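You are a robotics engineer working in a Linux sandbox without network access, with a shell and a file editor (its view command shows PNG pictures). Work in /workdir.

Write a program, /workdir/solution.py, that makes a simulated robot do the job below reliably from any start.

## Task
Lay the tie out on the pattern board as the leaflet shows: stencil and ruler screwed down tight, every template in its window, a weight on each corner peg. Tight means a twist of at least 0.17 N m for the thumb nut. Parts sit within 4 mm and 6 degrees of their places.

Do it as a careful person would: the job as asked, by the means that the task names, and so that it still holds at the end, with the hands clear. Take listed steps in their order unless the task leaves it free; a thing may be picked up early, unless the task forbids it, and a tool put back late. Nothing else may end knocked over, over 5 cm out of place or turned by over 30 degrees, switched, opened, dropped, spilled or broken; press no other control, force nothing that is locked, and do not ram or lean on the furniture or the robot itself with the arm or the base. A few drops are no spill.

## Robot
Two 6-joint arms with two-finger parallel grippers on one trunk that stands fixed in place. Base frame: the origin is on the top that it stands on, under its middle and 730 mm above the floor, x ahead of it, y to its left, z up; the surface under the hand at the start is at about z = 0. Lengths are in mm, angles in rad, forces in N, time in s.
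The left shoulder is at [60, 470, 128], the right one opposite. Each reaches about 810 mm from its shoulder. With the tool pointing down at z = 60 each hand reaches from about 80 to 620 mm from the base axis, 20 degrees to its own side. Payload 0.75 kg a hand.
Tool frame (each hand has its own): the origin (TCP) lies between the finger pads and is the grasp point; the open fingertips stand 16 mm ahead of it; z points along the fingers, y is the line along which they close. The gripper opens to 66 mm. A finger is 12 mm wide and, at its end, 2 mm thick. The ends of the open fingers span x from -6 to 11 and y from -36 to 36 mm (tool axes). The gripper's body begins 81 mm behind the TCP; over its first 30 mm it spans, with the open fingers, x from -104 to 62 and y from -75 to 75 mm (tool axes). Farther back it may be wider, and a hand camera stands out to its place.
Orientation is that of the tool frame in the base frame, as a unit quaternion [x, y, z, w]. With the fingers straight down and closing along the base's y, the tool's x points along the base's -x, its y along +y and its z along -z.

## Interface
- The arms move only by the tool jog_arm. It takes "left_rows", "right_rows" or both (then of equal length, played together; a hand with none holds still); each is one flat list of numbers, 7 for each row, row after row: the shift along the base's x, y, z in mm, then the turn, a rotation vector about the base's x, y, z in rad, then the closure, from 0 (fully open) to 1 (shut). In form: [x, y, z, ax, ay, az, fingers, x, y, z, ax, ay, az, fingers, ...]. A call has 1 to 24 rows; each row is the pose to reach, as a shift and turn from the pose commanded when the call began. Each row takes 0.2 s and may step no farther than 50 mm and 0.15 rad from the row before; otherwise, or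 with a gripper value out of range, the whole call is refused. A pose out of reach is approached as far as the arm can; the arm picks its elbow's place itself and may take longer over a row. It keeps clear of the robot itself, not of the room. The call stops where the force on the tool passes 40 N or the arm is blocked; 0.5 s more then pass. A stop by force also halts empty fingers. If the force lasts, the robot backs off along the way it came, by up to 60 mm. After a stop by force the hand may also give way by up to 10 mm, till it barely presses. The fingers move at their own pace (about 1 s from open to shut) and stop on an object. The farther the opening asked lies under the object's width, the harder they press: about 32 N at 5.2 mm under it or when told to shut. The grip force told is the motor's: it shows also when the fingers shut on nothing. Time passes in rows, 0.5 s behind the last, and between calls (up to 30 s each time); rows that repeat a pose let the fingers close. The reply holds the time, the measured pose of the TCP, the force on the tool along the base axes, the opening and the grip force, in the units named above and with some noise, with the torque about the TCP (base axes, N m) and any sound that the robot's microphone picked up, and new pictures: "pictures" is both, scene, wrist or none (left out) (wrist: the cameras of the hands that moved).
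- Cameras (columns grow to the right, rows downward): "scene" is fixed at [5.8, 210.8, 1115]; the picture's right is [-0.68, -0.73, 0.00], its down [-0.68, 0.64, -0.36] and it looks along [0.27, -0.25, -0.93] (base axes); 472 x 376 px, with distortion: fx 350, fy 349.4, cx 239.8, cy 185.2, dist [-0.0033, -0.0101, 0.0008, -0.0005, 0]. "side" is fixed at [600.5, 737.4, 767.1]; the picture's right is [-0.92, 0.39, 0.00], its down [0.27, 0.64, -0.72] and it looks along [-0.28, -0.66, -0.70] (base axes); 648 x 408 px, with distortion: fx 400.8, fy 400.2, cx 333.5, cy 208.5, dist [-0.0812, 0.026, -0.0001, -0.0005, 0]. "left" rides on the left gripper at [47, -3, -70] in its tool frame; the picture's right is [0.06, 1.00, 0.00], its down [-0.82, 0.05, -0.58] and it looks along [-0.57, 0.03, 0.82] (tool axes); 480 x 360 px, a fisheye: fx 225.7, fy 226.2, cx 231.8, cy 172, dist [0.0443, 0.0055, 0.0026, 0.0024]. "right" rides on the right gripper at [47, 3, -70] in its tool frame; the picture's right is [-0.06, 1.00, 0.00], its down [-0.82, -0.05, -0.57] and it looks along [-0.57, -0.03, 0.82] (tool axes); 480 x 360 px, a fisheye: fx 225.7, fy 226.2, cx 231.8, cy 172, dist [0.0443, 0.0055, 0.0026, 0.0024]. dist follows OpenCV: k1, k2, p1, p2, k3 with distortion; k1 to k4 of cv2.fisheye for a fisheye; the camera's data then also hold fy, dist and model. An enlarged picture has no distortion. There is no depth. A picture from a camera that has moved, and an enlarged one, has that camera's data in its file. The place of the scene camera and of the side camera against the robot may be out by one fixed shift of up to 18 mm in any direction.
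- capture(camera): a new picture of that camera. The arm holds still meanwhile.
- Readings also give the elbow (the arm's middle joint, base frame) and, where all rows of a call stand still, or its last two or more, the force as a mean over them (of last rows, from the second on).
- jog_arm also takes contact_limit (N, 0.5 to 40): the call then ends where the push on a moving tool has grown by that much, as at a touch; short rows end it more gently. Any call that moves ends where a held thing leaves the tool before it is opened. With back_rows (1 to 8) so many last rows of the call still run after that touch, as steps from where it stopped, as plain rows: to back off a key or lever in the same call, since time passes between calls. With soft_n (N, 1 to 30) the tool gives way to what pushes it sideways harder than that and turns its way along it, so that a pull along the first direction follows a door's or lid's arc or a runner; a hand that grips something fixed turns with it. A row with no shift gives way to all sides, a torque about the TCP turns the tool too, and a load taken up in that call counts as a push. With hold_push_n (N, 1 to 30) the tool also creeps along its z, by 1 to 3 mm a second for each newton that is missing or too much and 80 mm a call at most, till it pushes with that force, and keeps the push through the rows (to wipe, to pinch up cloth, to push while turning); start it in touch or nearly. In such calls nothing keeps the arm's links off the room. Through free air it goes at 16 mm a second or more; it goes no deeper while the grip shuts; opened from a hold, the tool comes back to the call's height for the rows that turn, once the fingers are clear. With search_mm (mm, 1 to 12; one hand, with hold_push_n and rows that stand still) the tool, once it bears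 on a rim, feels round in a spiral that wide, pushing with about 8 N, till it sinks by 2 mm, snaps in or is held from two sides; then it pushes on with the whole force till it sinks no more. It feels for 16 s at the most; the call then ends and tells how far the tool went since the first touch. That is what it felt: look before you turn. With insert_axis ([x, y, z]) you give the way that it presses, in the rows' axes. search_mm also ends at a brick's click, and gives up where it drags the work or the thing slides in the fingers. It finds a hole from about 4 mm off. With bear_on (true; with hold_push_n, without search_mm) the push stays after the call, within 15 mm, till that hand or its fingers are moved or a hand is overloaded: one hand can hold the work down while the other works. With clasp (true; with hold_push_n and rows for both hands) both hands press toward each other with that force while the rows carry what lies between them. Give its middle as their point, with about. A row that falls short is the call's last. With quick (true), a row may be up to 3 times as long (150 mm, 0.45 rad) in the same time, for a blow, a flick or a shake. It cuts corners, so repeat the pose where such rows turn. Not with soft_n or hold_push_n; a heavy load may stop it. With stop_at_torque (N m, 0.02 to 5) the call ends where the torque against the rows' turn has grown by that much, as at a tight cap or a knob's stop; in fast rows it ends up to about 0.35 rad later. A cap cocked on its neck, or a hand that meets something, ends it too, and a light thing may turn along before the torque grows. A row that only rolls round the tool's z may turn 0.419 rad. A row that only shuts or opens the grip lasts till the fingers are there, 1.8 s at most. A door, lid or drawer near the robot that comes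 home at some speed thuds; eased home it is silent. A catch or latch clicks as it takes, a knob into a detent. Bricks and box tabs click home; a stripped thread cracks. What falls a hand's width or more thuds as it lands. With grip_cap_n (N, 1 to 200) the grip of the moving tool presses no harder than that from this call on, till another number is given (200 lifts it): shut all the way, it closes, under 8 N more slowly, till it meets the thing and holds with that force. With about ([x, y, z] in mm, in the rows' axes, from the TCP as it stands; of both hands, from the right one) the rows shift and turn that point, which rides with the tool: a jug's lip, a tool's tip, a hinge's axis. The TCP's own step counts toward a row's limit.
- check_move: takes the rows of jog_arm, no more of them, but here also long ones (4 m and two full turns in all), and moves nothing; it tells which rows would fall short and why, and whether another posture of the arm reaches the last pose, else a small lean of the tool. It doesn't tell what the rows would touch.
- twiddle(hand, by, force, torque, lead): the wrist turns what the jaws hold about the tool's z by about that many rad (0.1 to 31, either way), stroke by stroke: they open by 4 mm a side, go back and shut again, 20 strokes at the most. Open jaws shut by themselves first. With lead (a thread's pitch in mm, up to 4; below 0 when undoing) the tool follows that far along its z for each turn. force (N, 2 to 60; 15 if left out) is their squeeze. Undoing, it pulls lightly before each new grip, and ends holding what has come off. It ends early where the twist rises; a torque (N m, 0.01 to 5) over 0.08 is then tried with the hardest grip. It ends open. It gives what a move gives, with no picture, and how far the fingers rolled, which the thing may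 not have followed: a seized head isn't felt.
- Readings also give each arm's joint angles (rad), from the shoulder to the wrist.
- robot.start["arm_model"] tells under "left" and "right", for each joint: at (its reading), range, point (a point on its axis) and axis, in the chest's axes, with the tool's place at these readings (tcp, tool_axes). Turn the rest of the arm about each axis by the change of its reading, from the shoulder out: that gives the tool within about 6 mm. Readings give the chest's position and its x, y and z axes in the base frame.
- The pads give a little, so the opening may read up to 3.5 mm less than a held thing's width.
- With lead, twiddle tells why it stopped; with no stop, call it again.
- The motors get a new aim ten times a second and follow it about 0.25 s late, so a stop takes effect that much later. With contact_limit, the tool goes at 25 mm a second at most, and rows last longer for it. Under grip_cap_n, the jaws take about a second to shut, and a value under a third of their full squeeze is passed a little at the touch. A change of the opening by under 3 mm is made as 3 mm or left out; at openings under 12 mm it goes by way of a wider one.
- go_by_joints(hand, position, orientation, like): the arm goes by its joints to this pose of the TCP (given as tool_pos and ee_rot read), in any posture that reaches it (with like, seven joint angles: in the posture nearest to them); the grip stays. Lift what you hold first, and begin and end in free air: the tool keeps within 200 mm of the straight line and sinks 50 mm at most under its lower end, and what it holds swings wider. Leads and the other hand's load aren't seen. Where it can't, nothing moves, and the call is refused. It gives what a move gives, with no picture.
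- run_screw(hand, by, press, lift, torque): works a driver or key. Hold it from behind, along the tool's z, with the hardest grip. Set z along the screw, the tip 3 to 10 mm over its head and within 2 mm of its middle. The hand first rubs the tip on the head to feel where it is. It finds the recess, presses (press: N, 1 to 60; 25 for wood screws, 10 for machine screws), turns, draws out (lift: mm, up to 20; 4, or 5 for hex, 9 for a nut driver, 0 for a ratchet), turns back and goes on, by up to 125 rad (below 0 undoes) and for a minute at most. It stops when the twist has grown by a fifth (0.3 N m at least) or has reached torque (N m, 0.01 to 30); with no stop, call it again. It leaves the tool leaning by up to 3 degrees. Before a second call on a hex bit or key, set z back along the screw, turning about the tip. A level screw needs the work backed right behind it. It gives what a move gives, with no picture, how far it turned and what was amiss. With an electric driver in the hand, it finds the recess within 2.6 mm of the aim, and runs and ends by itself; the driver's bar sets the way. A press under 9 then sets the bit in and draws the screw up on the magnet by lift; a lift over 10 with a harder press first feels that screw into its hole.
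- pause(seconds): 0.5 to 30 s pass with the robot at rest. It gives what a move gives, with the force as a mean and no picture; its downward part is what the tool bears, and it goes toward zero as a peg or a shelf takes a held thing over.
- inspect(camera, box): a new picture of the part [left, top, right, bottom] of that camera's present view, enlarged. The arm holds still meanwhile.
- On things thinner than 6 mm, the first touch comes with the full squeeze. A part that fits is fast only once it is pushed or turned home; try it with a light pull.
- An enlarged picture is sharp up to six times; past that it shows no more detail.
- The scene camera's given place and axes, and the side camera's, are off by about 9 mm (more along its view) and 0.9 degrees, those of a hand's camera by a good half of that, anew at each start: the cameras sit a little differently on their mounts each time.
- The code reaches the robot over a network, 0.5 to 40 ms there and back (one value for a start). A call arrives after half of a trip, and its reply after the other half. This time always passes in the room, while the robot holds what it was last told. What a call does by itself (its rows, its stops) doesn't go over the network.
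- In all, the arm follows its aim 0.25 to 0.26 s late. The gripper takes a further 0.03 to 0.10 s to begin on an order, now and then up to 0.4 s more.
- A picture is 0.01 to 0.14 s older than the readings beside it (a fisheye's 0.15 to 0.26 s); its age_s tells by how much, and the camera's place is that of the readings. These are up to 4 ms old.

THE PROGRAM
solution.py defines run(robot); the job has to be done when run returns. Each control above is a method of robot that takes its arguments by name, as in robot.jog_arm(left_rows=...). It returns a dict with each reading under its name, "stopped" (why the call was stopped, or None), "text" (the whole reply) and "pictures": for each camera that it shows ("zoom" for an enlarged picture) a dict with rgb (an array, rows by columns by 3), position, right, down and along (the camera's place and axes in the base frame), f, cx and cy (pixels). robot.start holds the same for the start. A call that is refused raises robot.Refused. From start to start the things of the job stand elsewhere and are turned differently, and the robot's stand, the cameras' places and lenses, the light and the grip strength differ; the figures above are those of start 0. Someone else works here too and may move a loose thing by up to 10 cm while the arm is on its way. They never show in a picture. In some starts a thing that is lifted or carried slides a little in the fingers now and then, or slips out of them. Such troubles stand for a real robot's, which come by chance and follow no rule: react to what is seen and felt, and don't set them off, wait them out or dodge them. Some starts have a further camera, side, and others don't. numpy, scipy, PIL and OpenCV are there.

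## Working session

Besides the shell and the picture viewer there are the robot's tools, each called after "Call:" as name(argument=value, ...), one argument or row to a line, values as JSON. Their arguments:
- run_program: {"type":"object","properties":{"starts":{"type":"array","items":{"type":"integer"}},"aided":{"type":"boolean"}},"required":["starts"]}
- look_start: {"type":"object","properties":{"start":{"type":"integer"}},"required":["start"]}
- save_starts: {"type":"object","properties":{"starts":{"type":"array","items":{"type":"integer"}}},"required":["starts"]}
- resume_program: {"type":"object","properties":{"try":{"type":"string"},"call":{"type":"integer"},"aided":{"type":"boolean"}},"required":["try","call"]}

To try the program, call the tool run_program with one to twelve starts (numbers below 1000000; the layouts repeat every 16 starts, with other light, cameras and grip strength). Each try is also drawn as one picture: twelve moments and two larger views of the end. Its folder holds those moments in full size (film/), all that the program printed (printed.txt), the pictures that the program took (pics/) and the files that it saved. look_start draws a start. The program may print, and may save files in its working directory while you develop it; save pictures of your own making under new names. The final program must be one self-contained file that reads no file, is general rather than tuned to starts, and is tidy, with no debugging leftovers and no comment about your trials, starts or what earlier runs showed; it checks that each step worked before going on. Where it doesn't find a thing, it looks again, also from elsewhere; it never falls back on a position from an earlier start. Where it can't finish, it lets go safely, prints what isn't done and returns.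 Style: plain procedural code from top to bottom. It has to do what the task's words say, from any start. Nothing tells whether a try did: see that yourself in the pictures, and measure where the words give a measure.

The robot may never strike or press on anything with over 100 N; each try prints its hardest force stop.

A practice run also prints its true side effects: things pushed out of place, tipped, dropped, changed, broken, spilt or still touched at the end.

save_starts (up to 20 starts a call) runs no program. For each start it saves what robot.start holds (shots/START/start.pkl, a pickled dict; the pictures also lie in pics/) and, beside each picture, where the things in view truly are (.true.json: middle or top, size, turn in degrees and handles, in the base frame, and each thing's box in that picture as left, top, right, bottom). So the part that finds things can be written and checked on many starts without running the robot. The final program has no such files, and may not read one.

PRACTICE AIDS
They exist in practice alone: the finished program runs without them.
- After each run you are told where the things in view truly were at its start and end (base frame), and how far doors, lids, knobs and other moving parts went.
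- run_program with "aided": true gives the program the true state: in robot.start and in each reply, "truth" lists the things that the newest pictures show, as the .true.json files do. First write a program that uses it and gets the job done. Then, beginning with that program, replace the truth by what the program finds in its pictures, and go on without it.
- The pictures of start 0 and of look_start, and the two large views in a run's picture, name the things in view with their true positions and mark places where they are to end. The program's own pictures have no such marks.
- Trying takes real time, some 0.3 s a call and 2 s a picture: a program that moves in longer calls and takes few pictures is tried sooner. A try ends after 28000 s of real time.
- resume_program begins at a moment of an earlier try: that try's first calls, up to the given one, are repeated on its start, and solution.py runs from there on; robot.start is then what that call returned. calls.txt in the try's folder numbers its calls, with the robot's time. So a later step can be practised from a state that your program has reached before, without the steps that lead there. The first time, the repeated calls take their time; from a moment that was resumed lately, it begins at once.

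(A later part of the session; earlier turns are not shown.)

```bash
cd /workdir; cat dev/p2_arm.py dev/p3_find.py
```

```text
# ---------------------------------------------------------------- the arms

JOINTS = [0, 1, 3, 4, 5, 6]
DOWN = frame(axes=np.diag([-1.0, 1.0, -1.0]))
WRIST, REACH, WIDEST = (0.0, 0.0, -200.0), 594.0, 66.0
JUMP = np.array([4, 7, 7, 7, 10, 8]) / 1000  # the least that a stuck joint moves
SHOULDER = np.eye(6)[1]


class Dropped(Exception):
    """The held part has left the fingers."""


def new_arm(robot, hand):
    """An arm's model. The right arm's joints are counted so that they turn as the left arm's do."""
    model, chest = robot.start['arm_model'][hand], np.array(robot.start['chest position'], float)
    points = np.array(model['point'])[JOINTS] + chest
    side = np.sign(points[1, 1])
    signs = np.array([side, 1, 1, side, 1, side])
    axes = unit(np.array(model['axis'])[JOINTS]) * signs[:, None]
    arm = SimpleNamespace(robot=robot, hand=hand, side=side, signs=signs, shoulder=points[1],
                          twists=np.c_[np.cross(points, axes), axes], zero=np.array(model['at'])[JOINTS] * signs,
                          home=frame(model['tcp'] + chest, squared(model['tool_axes'])),
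                          limits=np.sort(np.array(model['range'])[JOINTS] * signs[:, None]), offsets=np.zeros(6),
                          sag=np.array([0, 13, 10, 0, 0, 0]) / 1000, closure=0.0, held=None, lens=robot.start['pictures'][hand])
    note(arm, robot.start)
    guess_command(arm)
    arm.white = white_of(arm.lens['rgb'])
    arm.mount = arm.given_mount = inv(arm.pose) @ read_pose(arm.lens)
    return arm


def chain(arm, angles):
    """The tool's pose at these joint angles, and the twist that each joint gives it."""
    pose, columns = np.eye(4), []
    for twist, motion in zip(arm.twists, screw(arm.twists * (angles - arm.zero)[:, None])):
        columns.append(adjoint(pose) @ twist)
        pose = pose @ motion
    return pose @ arm.home, np.array(columns).T


def solved(arm, pose, angles):
    """The joint angles near these that give this pose."""
    for _ in range(25):
        reached, jacobian = chain(arm, angles)
        step = np.linalg.lstsq(jacobian, twist_of(pose @ inv(reached)), rcond=1e-7)[0]
        angles = angles + step * min(1, 0.4 / (np.abs(step).max() + 1e-12))
        if np.abs(step).max() < 1e-4:
            break
    return angles


def bearing(arm, point):
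    return np.arctan2(point[1] - arm.shoulder[1], point[0] - arm.shoulder[0])


def posture(arm, pose):
    """The joint angles for a pose of the tool, or None where the arm can't take it with some room to spare."""
    wrist = carried(pose, WRIST)
    if not 160 < norm(wrist - arm.shoulder) < REACH:
        return None
    way = bearing(arm, wrist)
    angles = solved(arm, pose, np.array([-way, 0.2, 1.6, 0.0, 1.3, wrapped(yaw_of(pose @ DOWN) - way)]))
    read = angles - arm.offsets
    within = np.all(read > arm.limits[:, 0] + 0.1) and np.all(read < arm.limits[:, 1] - 0.1)
    if within and abs(read[3]) < 1.3 and read[4] > 0.25 and np.abs(chain(arm, angles)[0] - pose).max() < 0.01:
        return angles
    return None


def note(arm, reply):
    """Takes over a reply's readings. The pose reads finer than the joints, so the angles are taken from it."""
    hand = arm.hand
    read = frame(reply[hand + '_tool_pos'], Rotation.from_quat(reply[hand + '_ee_rot']).as_matrix())
    arm.angles = solved(arm, read, np.array(reply[hand + '_joint angles'])[JOINTS] * arm.signs)
    arm.pose = chain(arm, arm.angles + arm.offsets)[0]
    arm.opening = reply[hand + '_gripper_width']
    return reply


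def play(arm):
    """How far each joint's aim has to lead before friction lets it follow."""
    return np.array([5, 8.5 + 7 * arm.angles[1], 7, 2, 2, 5.5]) / 1000


def command_for(arm, aim):
    """The pose to command so that the joints, which sag under the arm's weight, come to this aim."""
    return chain(arm, aim - arm.sag - SHOULDER * 0.014 * aim[1])[0]


def guess_command(arm):
    arm.aim, arm.command, arm.adrift = arm.angles, command_for(arm, arm.angles), True


def fix_command(arm):
    """Makes the commanded pose known again after the start or a stop. The hand has to be in free air."""
    if arm.adrift:
        guess_command(arm)
        orientation = Rotation.from_matrix(arm.command[:3, :3]).as_quat().tolist()
        with suppress(arm.robot.Refused):
            note(arm, arm.robot.go_by_joints(hand=arm.hand, position=arm.command[:3, 3].tolist(), orientation=orientation,
                                             like=np.insert(arm.angles * arm.signs, 2, 0).tolist()))
            arm.adrift = False


def jog(arm, aims, **options):
    """Sends the joints' aims, row by row. Rows count from the pose last commanded, so that one is kept track of."""
    pose = command_for(arm, aims[0])
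    steps = int(max(norm((pose - arm.command)[:3, 3]) / 45, norm(turn_of(pose @ inv(arm.command))) / 0.14))
    aims = [*np.linspace(arm.aim, aims[0], steps + 2)[1:-1], *aims]
    for first in range(0, len(aims), 24):
        rows = []
        for aim in aims[first:first + 24]:
            pose = command_for(arm, aim)
            rows += [*(pose - arm.command)[:3, 3], *turn_of(pose @ inv(arm.command)), arm.closure]
        reply = note(arm, arm.robot.jog_arm(**{arm.hand + '_rows': [float(value) for value in rows]}, **options))
        arm.aim, arm.command = aim, pose
        if reply['stopped'] or 'out of reach' in reply['text']:
            guess_command(arm)
            break
    if arm.held and (arm.opening < 3 or 'left the tool' in (reply['stopped'] or '')):
        raise Dropped
    return reply


def learn(arm, overshoot):
    arm.sag, arm.aim = arm.sag + overshoot, arm.aim + overshoot


def route(arm, pose, step):
    """Joint angles, as they read, along a way to a pose that bends round the shoulder."""
    start, end = arm.angles + arm.offsets, posture(arm, pose)
    if end is None or norm((pose - arm.pose)[:3]) < 10 and norm(turn_of(pose @ inv(arm.pose))) < 0.3:
        end = solved(arm, pose, start)
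    ends = np.array([(norm(p[:2] - arm.shoulder[:2]), bearing(arm, p), p[2]) for p in (arm.pose[:3, 3], pose[:3, 3])])
    length = norm((ends[1] - ends[0]) * [1, ends[:, 0].max(), 1])
    spin = max(norm(turn_of(pose @ inv(arm.pose))), abs((end - start) @ [-1, 0, 0, 0, 0, 1]), np.abs(end - start).max())
    count = int(max(length / step, spin / 0.1)) + 1
    path = []
    for share in np.arange(1, count + 1) / count:
        angles = start + share * (end - start)
        radius, way, z = ends[0] + share * (ends[1] - ends[0])
        place = (arm.shoulder[0] + radius * np.cos(way), arm.shoulder[1] + radius * np.sin(way), z)
        path.append(solved(arm, frame(place, chain(arm, angles)[0][:3, :3]), angles) - arm.offsets)


def move(arm, pose, step=30.0, **options):
    """Moves the tool to a pose, each joint's aim leading by its play."""
    path = route(arm, pose, step)
    way = np.diff(np.vstack([arm.angles, path]), axis=0)
    aims = path + play(arm) * np.clip(way * len(path) / 0.008, -1, 1)
    reply = jog(arm, np.vstack([aims, aims[-1:]]), **options)
    if not reply['stopped']:
        learn(arm, 0.4 * np.clip(arm.angles - path[-1], -0.02, 0.02))
    return reply


def miss(arm, pose):
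    """How far the tool is from a pose: sideways, in height, in yaw and in tilt."""
    shift, spin = (pose - arm.pose)[:3, 3], np.degrees(turn_of(pose @ inv(arm.pose)))
    return np.array([norm(shift[:2]), abs(shift[2]), abs(spin[2]), norm(spin[:2])])


def settle(arm, pose, within=(1.2, 1.5, 1.5, 1.5), tries=8):
    """Closes in on a pose. The joints stick and then jump, so only those are driven that promise to help."""
    if norm((pose - arm.pose)[:3, 3]) > 9 or max(miss(arm, pose)[2:]) > 3:
        move(arm, pose)
    scale = 1 / np.array([within[0], within[0], within[1], *np.radians([within[3], within[3], within[2]])])
    for _ in range(tries):
        if np.all(miss(arm, pose) < within):
            return True
        jacobian = scale[:, None] * adjoint(frame(-arm.pose[:3, 3])) @ chain(arm, arm.angles + arm.offsets)[1]
        error = scale * np.r_[(pose - arm.pose)[:3, 3], turn_of(pose @ inv(arm.pose))]
        choices = []
        for number in range(1, 64):
            columns = jacobian * (number >> np.arange(6) & 1)
            steps = np.linalg.solve(columns.T @ columns + 100 * np.eye(6), columns.T @ error)
            choices.append((norm(error - columns @ steps) ** 2 + norm(columns * 0.0022) ** 2, number, steps))
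        steps = min(choices)[2]
        start, way = arm.angles, np.sign(steps)
        back = start - way * (np.abs(steps) < JUMP) * (JUMP + play(arm))
        jog(arm, [back] * int(np.any(back != start)) + [start + steps + way * play(arm)] * 2)
        learn(arm, 0.4 * np.clip(arm.angles - start - steps, -0.02, 0.02))
    return bool(np.all(miss(arm, pose) < within))


def set_fingers(arm, opening, **options):
    arm.closure = float(np.clip(1 - opening / WIDEST, 0, 1))
    return jog(arm, [arm.aim] * 3, **options)


def pointing(x, y, z, yaw, lean=(0.0, 0.0)):
    """A pose of the tool that points down, or leans by a turn about a level axis."""
    return frame((x, y, z), turn([*lean, 0]) @ turn(EZ * yaw)) @ DOWN


def rest(arm):
    move(arm, pointing(arm.shoulder[0] + 250, arm.shoulder[1], 230, 0))
    fix_command(arm)


def look(arm, at=None, radius=0.0):
    """A picture of the hand's camera, enlarged round a point if one is given."""
    eye = arm.pose @ arm.mount
    if at is None:
        picture = arm.robot.capture(camera=arm.hand)['pictures'][arm.hand]
    else:
        point = carried(inv(eye), at)
        half = np.clip(arm.lens['f'] * radius / norm(point), 40, 150)
        middle = np.clip(project(arm.lens, point), half, np.array(arm.lens['rgb'].shape[1::-1]) - half)
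        box = [int(value) for value in (*(middle - half), *(middle + half))]
        picture = arm.robot.inspect(camera=arm.hand, box=box)['pictures']['zoom']
    return dict(prepared(picture, arm.white, [placed(finger_shape(arm.opening), inv(arm.mount))]), eye=eye)


# ---------------------------------------------------------------- calibration

# What may be off: the board's pose; then for each arm its joints' zeros and its camera's mount.
BOARD_DOUBT = np.r_[20, 20, 0.3, np.radians([0.1, 0.1, 2])]
ARM_DOUBT = np.r_[np.radians([1.2, 1, 1, 3, 2, 3]), 6, 6, 11, np.radians([0.6, 0.6, 0.6])]


def expected(job, arm, angles):
    """Where the hand's camera should see the board (without angles: its fingers), and how that varies with the errors."""
    slope, first = np.zeros((6, 30)), 6 if arm.side > 0 else 18
    slope[:, first + 6:first + 12] = -np.eye(6)
    if angles is None:
        return inv(arm.mount), slope
    tool, jacobian = chain(arm, angles + arm.offsets)
    back = inv(tool @ arm.mount)
    slope[:, :6], slope[:, first:first + 6] = adjoint(back @ job.board), -adjoint(back) @ jacobian
    return back @ job.board, slope


def adjust(job):
    """Finds the errors that explain all sightings best."""
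    for _ in range(3):
        normal = np.diag(np.r_[BOARD_DOUBT, ARM_DOUBT, ARM_DOUBT] ** -2)
        pull = -normal @ job.errors
        for arm, angles, seen, firmness in job.sightings:
            pose, slope = expected(job, arm, angles)
            off = twist_of(seen @ inv(pose))
            strain = off @ inv(inv(firmness) + slope @ job.spread @ slope.T) @ off
            weighted = slope.T @ firmness / (1 + strain / 30)
            normal, pull = normal + weighted @ slope, pull + weighted @ off
        job.errors = job.errors + np.linalg.solve(normal, pull)
        job.board = job.first_board @ screw(job.errors[:6])
        for arm, errors in zip(job.arms, job.errors[6:].reshape(2, 12)):
            arm.offsets, arm.mount = errors[:6], arm.given_mount @ screw(errors[6:])
            arm.pose = chain(arm, arm.angles + arm.offsets)[0]
    job.spread = inv(normal)


def take_sighting(job, arm, of_fingers=False):
    view, angles = look(arm), None if of_fingers else arm.angles
    pose, slope = expected(job, arm, angles)
    slack = doubt(inv(arm.mount), 0.3, 0.4 if of_fingers else 0.1)
    spread = 2 * slope @ job.spread @ slope.T + 9 * slack
    if of_fingers:
        found = search(dict(view, blockers=[]), dict(finger_shape(arm.opening), hulls=[]), pose, spread)
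    else:
        found = search(view, SHAPES['board'], pose, spread)
    if found['share'] > 0.62 and found['count'] > 40:
        job.sightings.append((arm, angles, found['pose'], inv(inv(found['told'] + inv(100 * spread)) + slack)))
        adjust(job)
        return True
    return False


def over_board(job, arm, x, y, z, roll, out=0.0, aside=0.0):
    """A pose over the arm's half of the board, rolled and leaning against the way in which the arm reaches."""
    place = carried(job.board, (x, arm.side * y, z))
    way = bearing(arm, place)
    return pointing(*place, way + arm.side * roll, (turn(EZ * way) @ [aside, -out, 0])[:2])


def calibrate(job, arm):
    """Finds the camera's mount from the fingers against the white board, and the joints' zeros from views of it."""
    good = 0
    for y, roll, opening in ((90, 0.0, 66), (110, -0.4, 40), (100, 0.3, 54), (120, -0.2, 30)):
        if good < 2:
            move(arm, over_board(job, arm, -50, y, 70, roll))
            set_fingers(arm, opening)
            good += take_sighting(job, arm, of_fingers=True)
    set_fingers(arm, WIDEST)
    views = 0
    for stand in ((-50, 100, 130, 0, 0, 0), (-40, 110, 90, -1.3, 0, 0), (-20, 90, 80, -2.4, 0, 0), (-10, 20, 140, -2.2, 0.5, 0),
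                  (-60, 150, 200, -0.6, -0.1, 0.25), (-20, 0, 110, 0, 0.5, -0.3), (-90, 170, 90, 0.2, -0.2, 0),
                  (-80, 60, 160, 1.0, 0.2, 0.3), (-40, 60, 80, 1.3, 0.1, -0.2), (10, 70, 70, 2.4, 0.1, 0),
                  (20, 130, 100, 1.9, 0.3, 0), (-60, 40, 70, 0.8, 0, 0)):
        pose = over_board(job, arm, *stand)
        if posture(arm, pose) is not None:
            move(arm, pose)
            set_fingers(arm, WIDEST)
            views += take_sighting(job, arm)
    rest(arm)
    return good > 0 and views >= 5

# ---------------------------------------------------------------- finding parts

def body(*solids, holes=()):
    return [(corners, 1) for corners in solids] + [(corners, 0) for corners in holes]


# Each kind of part as convex bodies and holes, its tint, and the area that it covers from above.
BODIES = {colour: body(raised(window - centroid(window), 0, 8), raised(rectangle(7, 5), 8, HANDLE_TOP))
          for colour, window in WINDOWS.items()}
BODIES.update(board=body(raised(rectangle(110, 190), 0)), ruler=body(raised(rectangle(22.5, 120), 0, RULER_THICK)),
              stencil=body(raised(rectangle(88, 120), 0, STENCIL_THICK), holes=[raised(w, 3) for w in WINDOWS.values()]),
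              nut=body(NUT_HEAD, NUT_COLLAR), weight=body(raised(circle(25), 0, WEIGHT_THICK), holes=[raised(circle(9), 4)]))
TINT_OF = {'board': 'pale', 'stencil': 'green', 'nut': 'brass'}
AREA_OF = {kind: sum((2 * full - 1) * ConvexHull(corners[:, :2]).volume for corners, full in pieces[:None if kind == 'stencil' else 1])
           for kind, pieces in BODIES.items()}
RADIUS_OF = {kind: norm(pieces[0][0][:, :2], axis=1).max() for kind, pieces in BODIES.items()}
ROUND = ('nut', 'weight')
REST_TOP = 17.0
TABLE = ((10, -620), (570, 620))


def disc(radius):
    return cv2.getStructuringElement(cv2.MORPH_ELLIPSE, (2 * max(1, int(round(radius))) + 1,) * 2)


def rings(rgb, seen, cell):
    """Marks where a level map has edges that run round like a weight's rim and hole."""
    down, right = np.gradient(cv2.GaussianBlur(np.log(rgb[..., 1] + 20), (0, 0), 1.2 / cell))
    slope = (down + 1j * right) / cell
    way = seen * slope ** 2 / (np.abs(slope) ** 2 + 0.012 ** 2)
    steps = np.arange(-int(28 / cell), int(28 / cell) + 1) * cell
    out = steps[:, None] + 1j * steps + 1e-6
    band = np.exp(-(np.abs(out) - 25) ** 2 / 3) + np.exp(-(np.abs(out) - 9) ** 2 / 3)
    kernel = band / band.sum() * (out / np.abs(out)) ** 2
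    score = sum(cv2.filter2D(part(way), -1, part(kernel)) for part in (np.real, np.imag))
    peaks = ((score > 0.45) & (score == cv2.dilate(score, disc(12 / cell)))).astype(np.uint8)
    return cv2.dilate(peaks, disc(25 / cell)) * 1.0 - cv2.dilate(peaks, disc(9 / cell))


def from_above(view, kind, middle, reach, cell):
    """A level map round a point: up to 1 where the picture has the part's tint, down to -1 where not, 0 where unseen."""
    steps = np.arange(-int(reach / cell), int(reach / cell) + 1) * cell
    places = np.stack(np.meshgrid(middle[0] + steps, middle[1] + steps, middle[2], indexing='ij'), -1)[:, :, 0]
    points = carried(inv(view['eye']), places)
    pixels = project(view, points)
    seen = inside(view, pixels, 2) & (points[..., 2] > 0) & (unit(view['eye'][:3, 3] - places)[..., 2] > 0.6)
    for blocker in view['blockers']:
        seen[seen] = ~crossed(blocker, np.zeros(3), points[seen])
    rgb = sampled(view['image'], pixels)
    if kind == 'weight':
        like = rings(rgb, seen, cell)
    elif kind == 'ruler':
        green = np.log((rgb[..., 1] + 8) ** 2 / (rgb[..., 0] + 8) / (rgb[..., 2] + 8))
        stripe = (cv2.morphologyEx(green, cv2.MORPH_TOPHAT, disc(5 / cell)) > 0.13) & seen & (green > 0.16) & (rgb[..., 1] > rgb[..., 0])
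        like = cv2.erode(cv2.dilate(stripe.astype(np.uint8), disc(16 / cell)), disc(9 / cell)) * 1.0
    else:
        like = likeness(rgb, TINT_OF.get(kind, kind))
    return ((2 * like - 1) * seen).astype(np.float32), places


def patches(view, kind, middle, reach):
    """The places round a point where the picture has a patch of the part's tint and about its size, nearest first."""
    like, places = from_above(view, kind, middle, reach, 2.0)
    mask = (like > 0) & np.all((places[..., :2] > TABLE[0]) & (places[..., :2] < TABLE[1]), -1)
    mask = cv2.morphologyEx(mask.astype(np.uint8), cv2.MORPH_CLOSE, np.ones((3, 3)))
    mask = cv2.morphologyEx(mask, cv2.MORPH_OPEN, disc(2))
    _, _, stats, centres = cv2.connectedComponentsWithStats(mask)
    found = [places[0, 0] + [2 * row, 2 * column, 0] for (column, row), area in zip(centres[1:], stats[1:, 4])
             if min(0.35 * AREA_OF[kind], 4000) < 4 * area < 2.2 * AREA_OF[kind]]
    return sorted(found, key=lambda place: norm(place - middle))


def stances(kind, tilts):
    """The ways in which a part may lie at these tilts."""
    yaws = [0] if kind in ROUND else np.radians(np.arange(0, 360, 12 if kind in WINDOWS else 4))
    ways = np.radians(np.arange(0, 360, 15 if kind in ROUND else 45))
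    return [turn(turn(EZ * way) @ EX * np.radians(tilt)) @ turn(EZ * yaw)
            for tilt in tilts for way in (ways if tilt % 180 else [0]) for yaw in yaws]


def likely_poses(view, kind, place, tilts):
    """The poses in which the part's silhouette covers the patch at this place best."""
    eye, size = view['eye'][:3, 3], RADIUS_OF[kind] + 12
    cell = size / 36
    like, places = from_above(view, kind, place, 44 * cell + 0.6 * size, cell)
    scored = []
    for axes in stances(kind, tilts):
        pose = frame(place - axes @ EZ * 5 * (kind != 'board'), axes)
        mask = np.zeros((89, 89), np.uint8)
        for corners, full in BODIES[kind]:
            rays = carried(pose, corners) - eye
            cells = ((eye + rays * (place[2] - eye[2]) / rays[:, 2:] - place)[:, 1::-1] / cell + 44) * 8
            cv2.fillConvexPoly(mask, cv2.convexHull(cells.astype(np.int32)), full, shift=3)
        kernel = 2.0 * mask - cv2.dilate(mask, np.ones((9, 9)))
        _, score, _, (column, row) = cv2.minMaxLoc(cv2.matchTemplate(like, kernel.astype(np.float32), cv2.TM_CCORR))
        scored.append((score / np.abs(kernel).sum() + score * cell ** 2 / AREA_OF[kind],
                       frame(places[row + 44, column + 44] - place) @ pose))
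    kept = []
    for _, pose in sorted(scored, key=lambda entry: -entry[0])[:40]:
        if all(norm(turn_of(pose @ inv(other))) > 0.45 for other in kept):
            kept.append(pose)
    return kept


def measured(view, kind, pose, shift, degrees, slack=None):
    """Fits a part that may be off by so much along and about the base's axes; its outline by the slack, if that is known."""
    back = inv(view['eye'])
    shape = SHAPES['fallen nut' if kind == 'nut' and tilt_of(pose) > 0.3 else kind]
    spread = doubt(back @ frame(pose[:3, 3]), shift, degrees)
    if slack is None:
        found = search(view, shape, back @ pose, spread)
    else:
        found = fit(view, shape, back @ pose, spread, int(np.clip(slack * view['f'] / norm((back @ pose)[:3, 3]), 4, 40)))
    return dict(found, pose=view['eye'] @ found['pose'])


def likelier(plain, other):
    """One picture tells little of depth and tilt, so a fit in which they are free has to be clearly better."""
    return other if other['merit'] > 1.35 * plain['merit'] else plain


def best_of(fits):
    return max(fits, key=lambda found: found['merit'], default=NO_FIT)


def lowest(kind, pose):
    return min(carried(pose, corners)[:, 2].min() for corners, full in BODIES[kind])


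def recognise(view, kind, place, known=()):
    """The best fit of a part to the patch at this place, lying flat, tilted on what may be under it, or as last known."""
    def fits(tilts, count, levels, shift, degrees):
        for pose in likely_poses(view, kind, place, tilts)[:count]:
            ray = pose[:3, 3] - view['eye'][:3, 3]
            for level in levels:
                lying = frame(ray * (level - lowest(kind, pose)) / ray[2]) @ pose
                yield measured(view, kind, lying, (4, 4, shift), (degrees, degrees, 8), 3 + RADIUS_OF[kind] / 20)

    levels = [0, MAT_TOP] + [REST_TOP] * (kind in ('ruler', 'weight'))
    if place[2] > 26:
        levels = BOARD_TOP + np.array([0, 4, 9] + [13, 17] * (kind == 'nut'))
    level = best_of(fits([0], 2, levels, 0.5, 0.4))
    others = [measured(view, kind, pose, (3, 3, 1.5), 5) for pose in known if tilt_of(pose) > 0.1]
    if kind != 'nut':
        others += fits([14, 30], 5, levels[:2], 4, 12) if RADIUS_OF[kind] < 100 else fits([0], 2, levels, 5, 4)
        return likelier(level, best_of(others))
    if level['share'] > 0.75:
        return level
    others += [found for tilts in ([43, 55], [90], [135, 180]) for found in fits(tilts, 12, levels, 0.7, 12)]
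    return max([level, *others], key=lambda found: found['share'])
```

```bash
cd /workdir; cat dev/p4_handle.py
```

```text
# ---------------------------------------------------------------- the job and the search for its parts

LOOKOUTS = ((300, 250, 0.0), (440, 250, 0.0), (140, 250, 0.0), (300, 40, -1.0), (420, 430, 1.0), (270, 470, 2.4), (170, 100, 1.5))


def new_job(robot):
    def part(kind, x, y, z):
        return SimpleNamespace(kind=kind, goal=flat(x, y, z), seat=flat(x, y, z), pose=None, done=False, tries=0)

    parts = [part('stencil', 0, 0, 0), part('ruler', STUDS[0][0], 0, STENCIL_THICK)]
    parts += [part('nut', *at, NUT_SEAT) for at in STUDS]
    parts += [part(colour, *centroid(WINDOWS[colour]), 0) for colour in ('blue', 'red', 'orange', 'purple', 'yellow', 'teal', 'pink')]
    parts += [part('weight', *at, 0) for at in PEGS]
    return SimpleNamespace(robot=robot, arms=[new_arm(robot, hand) for hand in ('left', 'right')], parts=parts, board=None,
                           errors=np.zeros(30), spread=np.diag(np.r_[BOARD_DOUBT, ARM_DOUBT, ARM_DOUBT] ** 2),
                           sightings=[], failed=[], random=np.random.default_rng(0))


def above(pose, height):
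    return frame(EZ * height) @ pose


def rise(arm, level):
    if arm.pose[2, 3] < level - 4:
        move(arm, above(arm.pose, level - arm.pose[2, 3]), 15)


def arm_beside(job, pose):
    return job.arms[int(pose[1, 3] < 0)]


def make_way(job, arm):
    for other in job.arms:
        if other is not arm and other.side * other.pose[1, 3] < 400:
            rise(other, 130)
            rest(other)


def lookouts(job, arms, stands):
    """Gives each arm with what its camera sees from one stand after another."""
    for arm in arms:
        make_way(job, arm)
        rise(arm, 130)
        for x, y, yaw in np.array(stands) + job.random.uniform(-1, 1, (len(stands), 3)) * (12, 12, 0.2):
            move(arm, pointing(x, arm.side * y, 230, arm.side * yaw))
            set_fingers(arm, WIDEST)
            yield arm, look(arm)


def board_in(view):
    fits = [measured(view, 'board', pose, 15, (1, 1, 5), 15) for place in patches(view, 'board', np.array([400, 0, BOARD_TOP]), 400)
            for pose in likely_poses(view, 'board', place, [0])[:2]]
    best = best_of(fits)
    dbg('board in',best['share'],best['count'],best['merit'])
    return flat(*best['pose'][:2, 3], BOARD_TOP, yaw_of(best['pose'])) if best['count'] > 60 else None


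def find_board(job):
    picture = job.robot.capture(camera='scene')['pictures']['scene']
    job.board = board_in(dict(prepared(picture, white_of(picture['rgb'])), eye=read_pose(picture)))
    views = lookouts(job, job.arms, LOOKOUTS[:4])
    while job.board is None and (outlook := next(views, None)):
        job.board = board_in(outlook[1])
    job.first_board = job.board
    return job.board is not None


def convincing(found):
    return found['share'] > 0.52 and found['count'] > 40 and found['merit'] > 0.2


def close_up(arm, kind, place, margin):
    return look(arm) if RADIUS_OF[kind] > 100 else look(arm, place, RADIUS_OF[kind] + margin)


def levelled(kind, pose):
    """The pose of a round part, spun about its axis so that its y is level."""
    return pose @ flat(0, 0, 0, np.arctan2(pose[2, 1], pose[2, 0])) if kind in ROUND else pose


def behind(view, shape, pose):
    """The view with one more shape that may hide what is looked for."""
    return dict(view, blockers=view['blockers'] + [placed(shape, inv(view['eye']) @ pose)])


def assembly(job):
    """The board with the parts that are done, as one shape."""
    pieces = [(part.kind, placed(SHAPES[part.kind], part.seat)) for part in job.parts if part.done]
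    return joined(SHAPES['board'], *[blind(shape) if kind in ROUND else only(shape, slice(None, None, 5 if kind in WINDOWS else 1))
                                     for kind, shape in pieces])


def spot(job, arm, view):
    """Looks closely at each patch that has the tint of a missing part and isn't a known one."""
    eye = view['eye'][:3, 3]
    for kind in sorted({part.kind for part in job.parts if part.pose is None}):
        kin = [part for part in job.parts if part.kind == kind]
        for place in patches(view, kind, np.r_[eye[:2], 14.0], 330):
            if np.all(np.abs(carried(inv(job.board), place)[:2]) < (110, 190)):
                place = eye + (place - eye) * (eye[2] - BOARD_TOP - 14) / (eye[2] - place[2])
            missing = [part for part in kin if part.pose is None]
            if missing and all(norm((place - part.pose[:3, 3])[:2]) > 20 for part in kin if part.pose is not None):
                close = view if RADIUS_OF[kind] > 100 else close_up(arm, kind, place, 20)
                found = recognise(behind(close, assembly(job), job.board), kind, place)
                dbg('spot',kind,place,found['share'],found['count'],found['merit'],np.degrees(tilt_of(found['pose'])),found['pose'][:3,3])
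                missing[0].pose = levelled(kind, found['pose']) if convincing(found) else None


def survey(job, arms):
    """Looks for the parts whose places aren't known, from ever more stands."""
    for stands in (LOOKOUTS[:3], LOOKOUTS[3:]):
        views = lookouts(job, arms, stands)
        while any(part.pose is None for part in job.parts) and (outlook := next(views, None)):
            spot(job, *outlook)


def seek(job, arm, part):
    """Looks for a part that was last known under the hand: from right above first, then from elsewhere."""
    part.pose = None
    for level in (130, 210):
        if part.pose is None and posture(arm, above(arm.pose, level - arm.pose[2, 3])) is not None:
            rise(arm, level)
            set_fingers(arm, WIDEST)
            spot(job, arm, look(arm))
    survey(job, sorted(job.arms, key=lambda other: other is not arm))


def follow_board(job, view, part, pose):
    """The board lies loose, so it is sighted anew, past a part at this pose, wherever the hand works on it."""
    view, shape, back = behind(view, SHAPES[part.kind], pose), assembly(job), inv(view['eye'])
    near = back @ frame((job.board @ part.goal)[:3, 3])
    best = fit(view, shape, back @ job.board, doubt(near, (2, 2, 0.8), (0.25, 0.25, 0.7)))
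    for shift, degrees, below in ((6, 2.5, 0.7), (25, 6, 0.45)):
        if best['share'] < below:
            found = search(view, shape, back @ job.board, doubt(near, (shift, shift, 0.8), (0.25, 0.25, degrees)))
            best = found if found['count'] > 1.1 * best['count'] else best
    board = view['eye'] @ best['pose']
    dbg('sighted',best['share'],best['count'],(board@part.goal-job.board@part.goal)[:3,3],np.degrees(turn_of(inv(job.board)@board)))
    if best['share'] < 0.35 or best['count'] < 40:
        return job.board
    job.board = flat(*board[:2, 3], BOARD_TOP, yaw_of(board))
    return board


# ---------------------------------------------------------------- choosing grips

HAND = np.array([(x, y, z) for x in np.linspace(-104, 62, 6) for y in np.linspace(-75, 75, 5) for z in (-81, -170)] + [(70, 0, -60)])
QUARTERS, TWELFTHS = np.arange(4) * np.pi / 2, np.arange(12) * np.pi / 6


def nearness(job, points, but=None):
    """How near each point is to the nearest known part, seen from above."""
    return np.min([norm((points - part.pose[:3, 3])[:, :2], axis=1) - RADIUS_OF[part.kind]
                   for part in job.parts if part.pose is not None and part is not but] + [np.full(len(points), 999)], 0)


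def room(job, arm, pose):
    """How far the hand and what it holds stay from what is on the table, the arm's foot, the trunk and the leaflet."""
    points = carried(pose, HAND)
    on_board = np.all(np.abs(carried(inv(job.board), points)[:, :2]) < (130, 210), 1)
    gap = (points[:, 2] - np.where(on_board, 56, np.where(nearness(job, points) < 20, 40, 18))).min()
    if arm.held:
        points = np.vstack([points, carried(pose @ arm.hold, BODIES[arm.held.kind][0][0])])
    x, y, z = carried(inv(job.board), points).T
    return min(gap, norm((points - arm.shoulder)[:, :2], axis=1).min() - 85, norm(points[:, :2], axis=1).min() - 55,
               np.maximum(140 + 0.5 * z - x, np.abs(y) - 220).min())


def strain(job, arm, pose):
    """How awkward a pose is for an arm; infinite where it can't be taken."""
    gap = room(job, arm, pose)
    angles = posture(arm, pose) if gap > 0 else None
    if angles is None:
        return np.inf
    stretch = norm(carried(pose, WRIST) - arm.shoulder)
    return (max(0, (stretch - 555) / 30, (230 - stretch) / 50) ** 2 + max(0, 1 - gap / 30) + (angles[5] / 2.4) ** 4
            + (tilt_of(pose @ DOWN) / 0.35) ** 2)


def grips(kind, tilt=0.0):
    """The poses of the tool in the part's axes in which the part can be held, each with the width between the pads."""
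    def grip(x, y, z, yaw, lean=0.0, depth=5.0):
        return pointing(x, y, z, yaw) @ frame(axes=turn(EY * lean)) @ frame((-PAD_X, 0, depth - TIP))

    leans = (0, 0.2, -0.2, 0.38, -0.38)
    if kind in WINDOWS:
        return [(grip(0, 0, 15.5, yaw, lean, 5 - 4 * abs(lean)), width) for yaw, width in zip(QUARTERS, (10, 14) * 2) for lean in leans]
    if kind == 'stencil':
        return [(grip(*STENCIL_HANDLE, 13, yaw, lean, 5 - 4 * abs(lean)), 32) for yaw in QUARTERS[::2] for lean in leans]
    if kind == 'ruler':
        return [(grip(0, 0, 3, yaw), 45) for yaw in QUARTERS[1::2]]
    if kind == 'weight':
        return [(grip(0, 0, 4.5, yaw), 50) for yaw in TWELFTHS]
    if tilt < 0.3:
        return [(grip(0, 0, 9, yaw, lean), 24.7) for yaw in TWELFTHS for lean in leans]
    return [(frame(EZ * 10, turn(EY * (tilt - lean))) @ grip(0, 0, 0, yaw, depth=4), 24.7)
            for yaw in QUARTERS[::2] for lean in (0.65, 0.55, 0.45, 0.3, 0.15, 0, -0.2, -0.4)]


def cheapest(options):
    return min(options, key=lambda option: option[0], default=(np.inf, None, None, None))


def easiest(job, arm, kind, pose, grip):
    """The least strain with which an arm can put a part there in this grip, and the part's pose for it."""
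    options = [flat(*pose[:3, 3], yaw) @ frame(axes=pose[:3, :3]) for yaw in (TWELFTHS if kind in ROUND else [0])]
    return cheapest((strain(job, arm, option @ grip), option) for option in options)


def taking(job, arm, part, pose, grip, width):
    """How awkward it is to take a part in a grip, neighbours beside the fingers and failed tries counted in."""
    tool = pose @ grip
    fingers = carried(tool, [(PAD_X, side * (width / 2 + 12), TIP) for side in (-1, 1)])
    crowding = np.clip(1 - nearness(job, fingers, part).min() / 12, 0, 2) * (part.kind in ROUND)
    repeats = sum(norm((tool - failed)[:3, 3]) < 15 and abs(tool[:3, 1] @ failed[:3, 1]) > 0.8 for failed in job.failed)
    return strain(job, arm, tool) / 2 + crowding + 0.7 * repeats


def best_grip(job, arms, part, pose, goal):
    """The cost, arm, grip and width with which a part is best brought from one pose to another."""
    options, endings = [], {}
    for arm in arms:
        for number, (grip, width) in enumerate(grips(part.kind)):
            key = (arm.hand, round(grip[2, 0], 2) if part.kind in ROUND else number)
            if key not in endings:
                endings[key] = easiest(job, arm, part.kind, goal, grip)[0]
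            if endings[key] < np.inf:
                options.append((endings[key] + taking(job, arm, part, pose, grip, width), arm, grip, width))
    return cheapest(options)


def free_spot(job, part, spots):
    """The first of these places that has room for a part, or else the roomiest."""
    gaps = np.minimum(nearness(job, np.array(spots, float), part), RADIUS_OF[part.kind] + 30)
    return spots[gaps.argmax()]


# ---------------------------------------------------------------- picking up and setting down

def travel(job, arm, pose):
    """Goes to a pose over the top of everything on the table, by a way that leaves room."""
    def lifted(pose):
        low = lowest(arm.held.kind, pose @ arm.hold) if arm.held else pose[2, 3] - TIP - 10
        return above(pose, max(0, 64 - low))

    if norm((pose - arm.pose)[:2, 3]) > 12 or max(miss(arm, pose)[2:]) > 10:
        rise(arm, lifted(arm.pose)[2, 3])
        fix_command(arm)
        end = lifted(pose)
        if min(room(job, arm, chain(arm, angles + arm.offsets)[0]) for angles in route(arm, end, 30)) < 0:
            hub = (330, arm.side * 250, max(arm.pose[2, 3], end[2, 3]))
            move(arm, frame(hub, arm.pose[:3, :3]))
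            move(arm, frame(hub, end[:3, :3]))
        move(arm, end)
    if miss(arm, pose)[1] > 4:
        move(arm, pose, 15)


def measure_hold(arm):
    """Sees how the held part sits in the hand. It may have slid along the pads or swung between them since it was taken."""
    kind, back = arm.held.kind, inv(arm.mount)
    view = close_up(arm, kind, carried(arm.pose @ arm.hold, EZ * 5), 8)
    pads, taken, swing = back @ frame((PAD_X, 0, TIP - 5)), back @ arm.first_hold, min(0.12, 5 / RADIUS_OF[kind])
    shape = SHAPES['fallen nut' if kind == 'nut' and tilt_of(arm.hold @ DOWN) > 0.3 else kind]
    spread, scored = doubt(pads, (1.5, 0.7, 2.5), (0.7, 3, 0.7)), []
    for x, z, pitch in product((0, -3, 3), (0, 2.5, 5, 8), (0, -swing, swing)):
        found = fit(view, shape, taken, spread, 8, pads @ frame((x, 0, z), turn(EY * pitch)) @ inv(pads) @ taken)
        slip = twist_of(found['pose'] @ inv(taken))
        scored.append((0.008 * slip @ inv(spread) @ slip - found['merit'], found))
    found = cheapest(scored)[1]
    tw=twist_of(inv(pads)@found['pose']@inv(taken)@pads); dbg('hold',found['share'],found['count'],found['merit'],tw[:3],np.degrees(tw[3:]))  # dev
    if found['share'] > 0.4:
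        arm.hold = arm.mount @ found['pose']


def locate(job, arm, part):
    """Measures a part from close by. Tells whether it still lies about as it did; if it is gone, it is sought."""
    before = part.pose
    place = carried(before, EZ * (10 if part.kind == 'nut' else 5))
    found = recognise(behind(close_up(arm, part.kind, place, 15), assembly(job), job.board), part.kind, place, [before])
    dbg('locate',part.kind,found['share'],found['count'],found['merit'],found['pose'][:3,3],(found['pose']-before)[:3,3],np.degrees(tilt_of(found['pose'])))
    if not convincing(found):
        seek(job, arm, part)
        return False
    spins = TWELFTHS if part.kind in ROUND else [0, np.pi] if part.kind == 'ruler' else [0]
    poses = [levelled(part.kind, found['pose']) @ flat(0, 0, 0, spin) for spin in spins]
    change, part.pose = cheapest((norm(turn_of(pose @ inv(before))), pose) for pose in poses)
    if change > 0.45:
        part.pose = poses[0]
    return change <= 0.45


def pick(job, arm, part, grip, width):
    """Takes a part in a grip and lifts it. Tells whether the hand has it."""
    make_way(job, arm)
    travel(job, arm, above(part.pose @ grip, 55))
    set_fingers(arm, width + 18, grip_cap_n=200)
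    if not locate(job, arm, part) or strain(job, arm, part.pose @ grip) == np.inf:
        return False
    tool = part.pose @ grip
    settle(arm, tool @ frame(-EZ * 20), (2, 3, 2, 2.5), 4)
    move(arm, tool, 7, contact_limit=6)
    settle(arm, tool, (1.5, 1.2, 1.5, 1.5), 6)
    dbg('at grip',miss(arm,tool))
    if max(miss(arm, tool)[:2]) < 3.5:
        set_fingers(arm, 0)
    dbg('closed',arm.opening,miss(arm,tool))
    if not -3 < arm.opening - width < 2:
        job.failed.append(tool)
        set_fingers(arm, width + 18)
        move(arm, arm.pose @ frame(-EZ * 25), 8)
        return False
    left_over = twist_of(inv(arm.pose) @ tool) * [1, 0, 1, 0, 1, 0]
    arm.held, arm.hold = part, screw(left_over) @ inv(grip)
    arm.first_hold = arm.hold
    move(arm, above(arm.pose, 25), 8)
    return True


def ease(arm):
    """Takes the push off whatever the tool bears on."""
    jog(arm, [arm.angles - SHOULDER * play(arm) / 2] * 2)


def let_go(arm, spare):
    ease(arm)
    arm.held.pose, arm.held = levelled(arm.held.kind, arm.pose @ arm.hold), None
    set_fingers(arm, arm.opening + spare)
    move(arm, arm.pose @ frame(-EZ * 22), 7)


def set_down(job, arm, pose):
    travel(job, arm, above(pose @ inv(arm.hold), 14))
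    measure_hold(arm)
    tool = pose @ inv(arm.hold)
    settle(arm, above(tool, 6), (2, 2, 3, 2), 2)
    move(arm, above(tool, -2), 4, contact_limit=4)
    dbg('set down',(arm.pose@arm.hold-pose)[:3,3])
    let_go(arm, 14)
```

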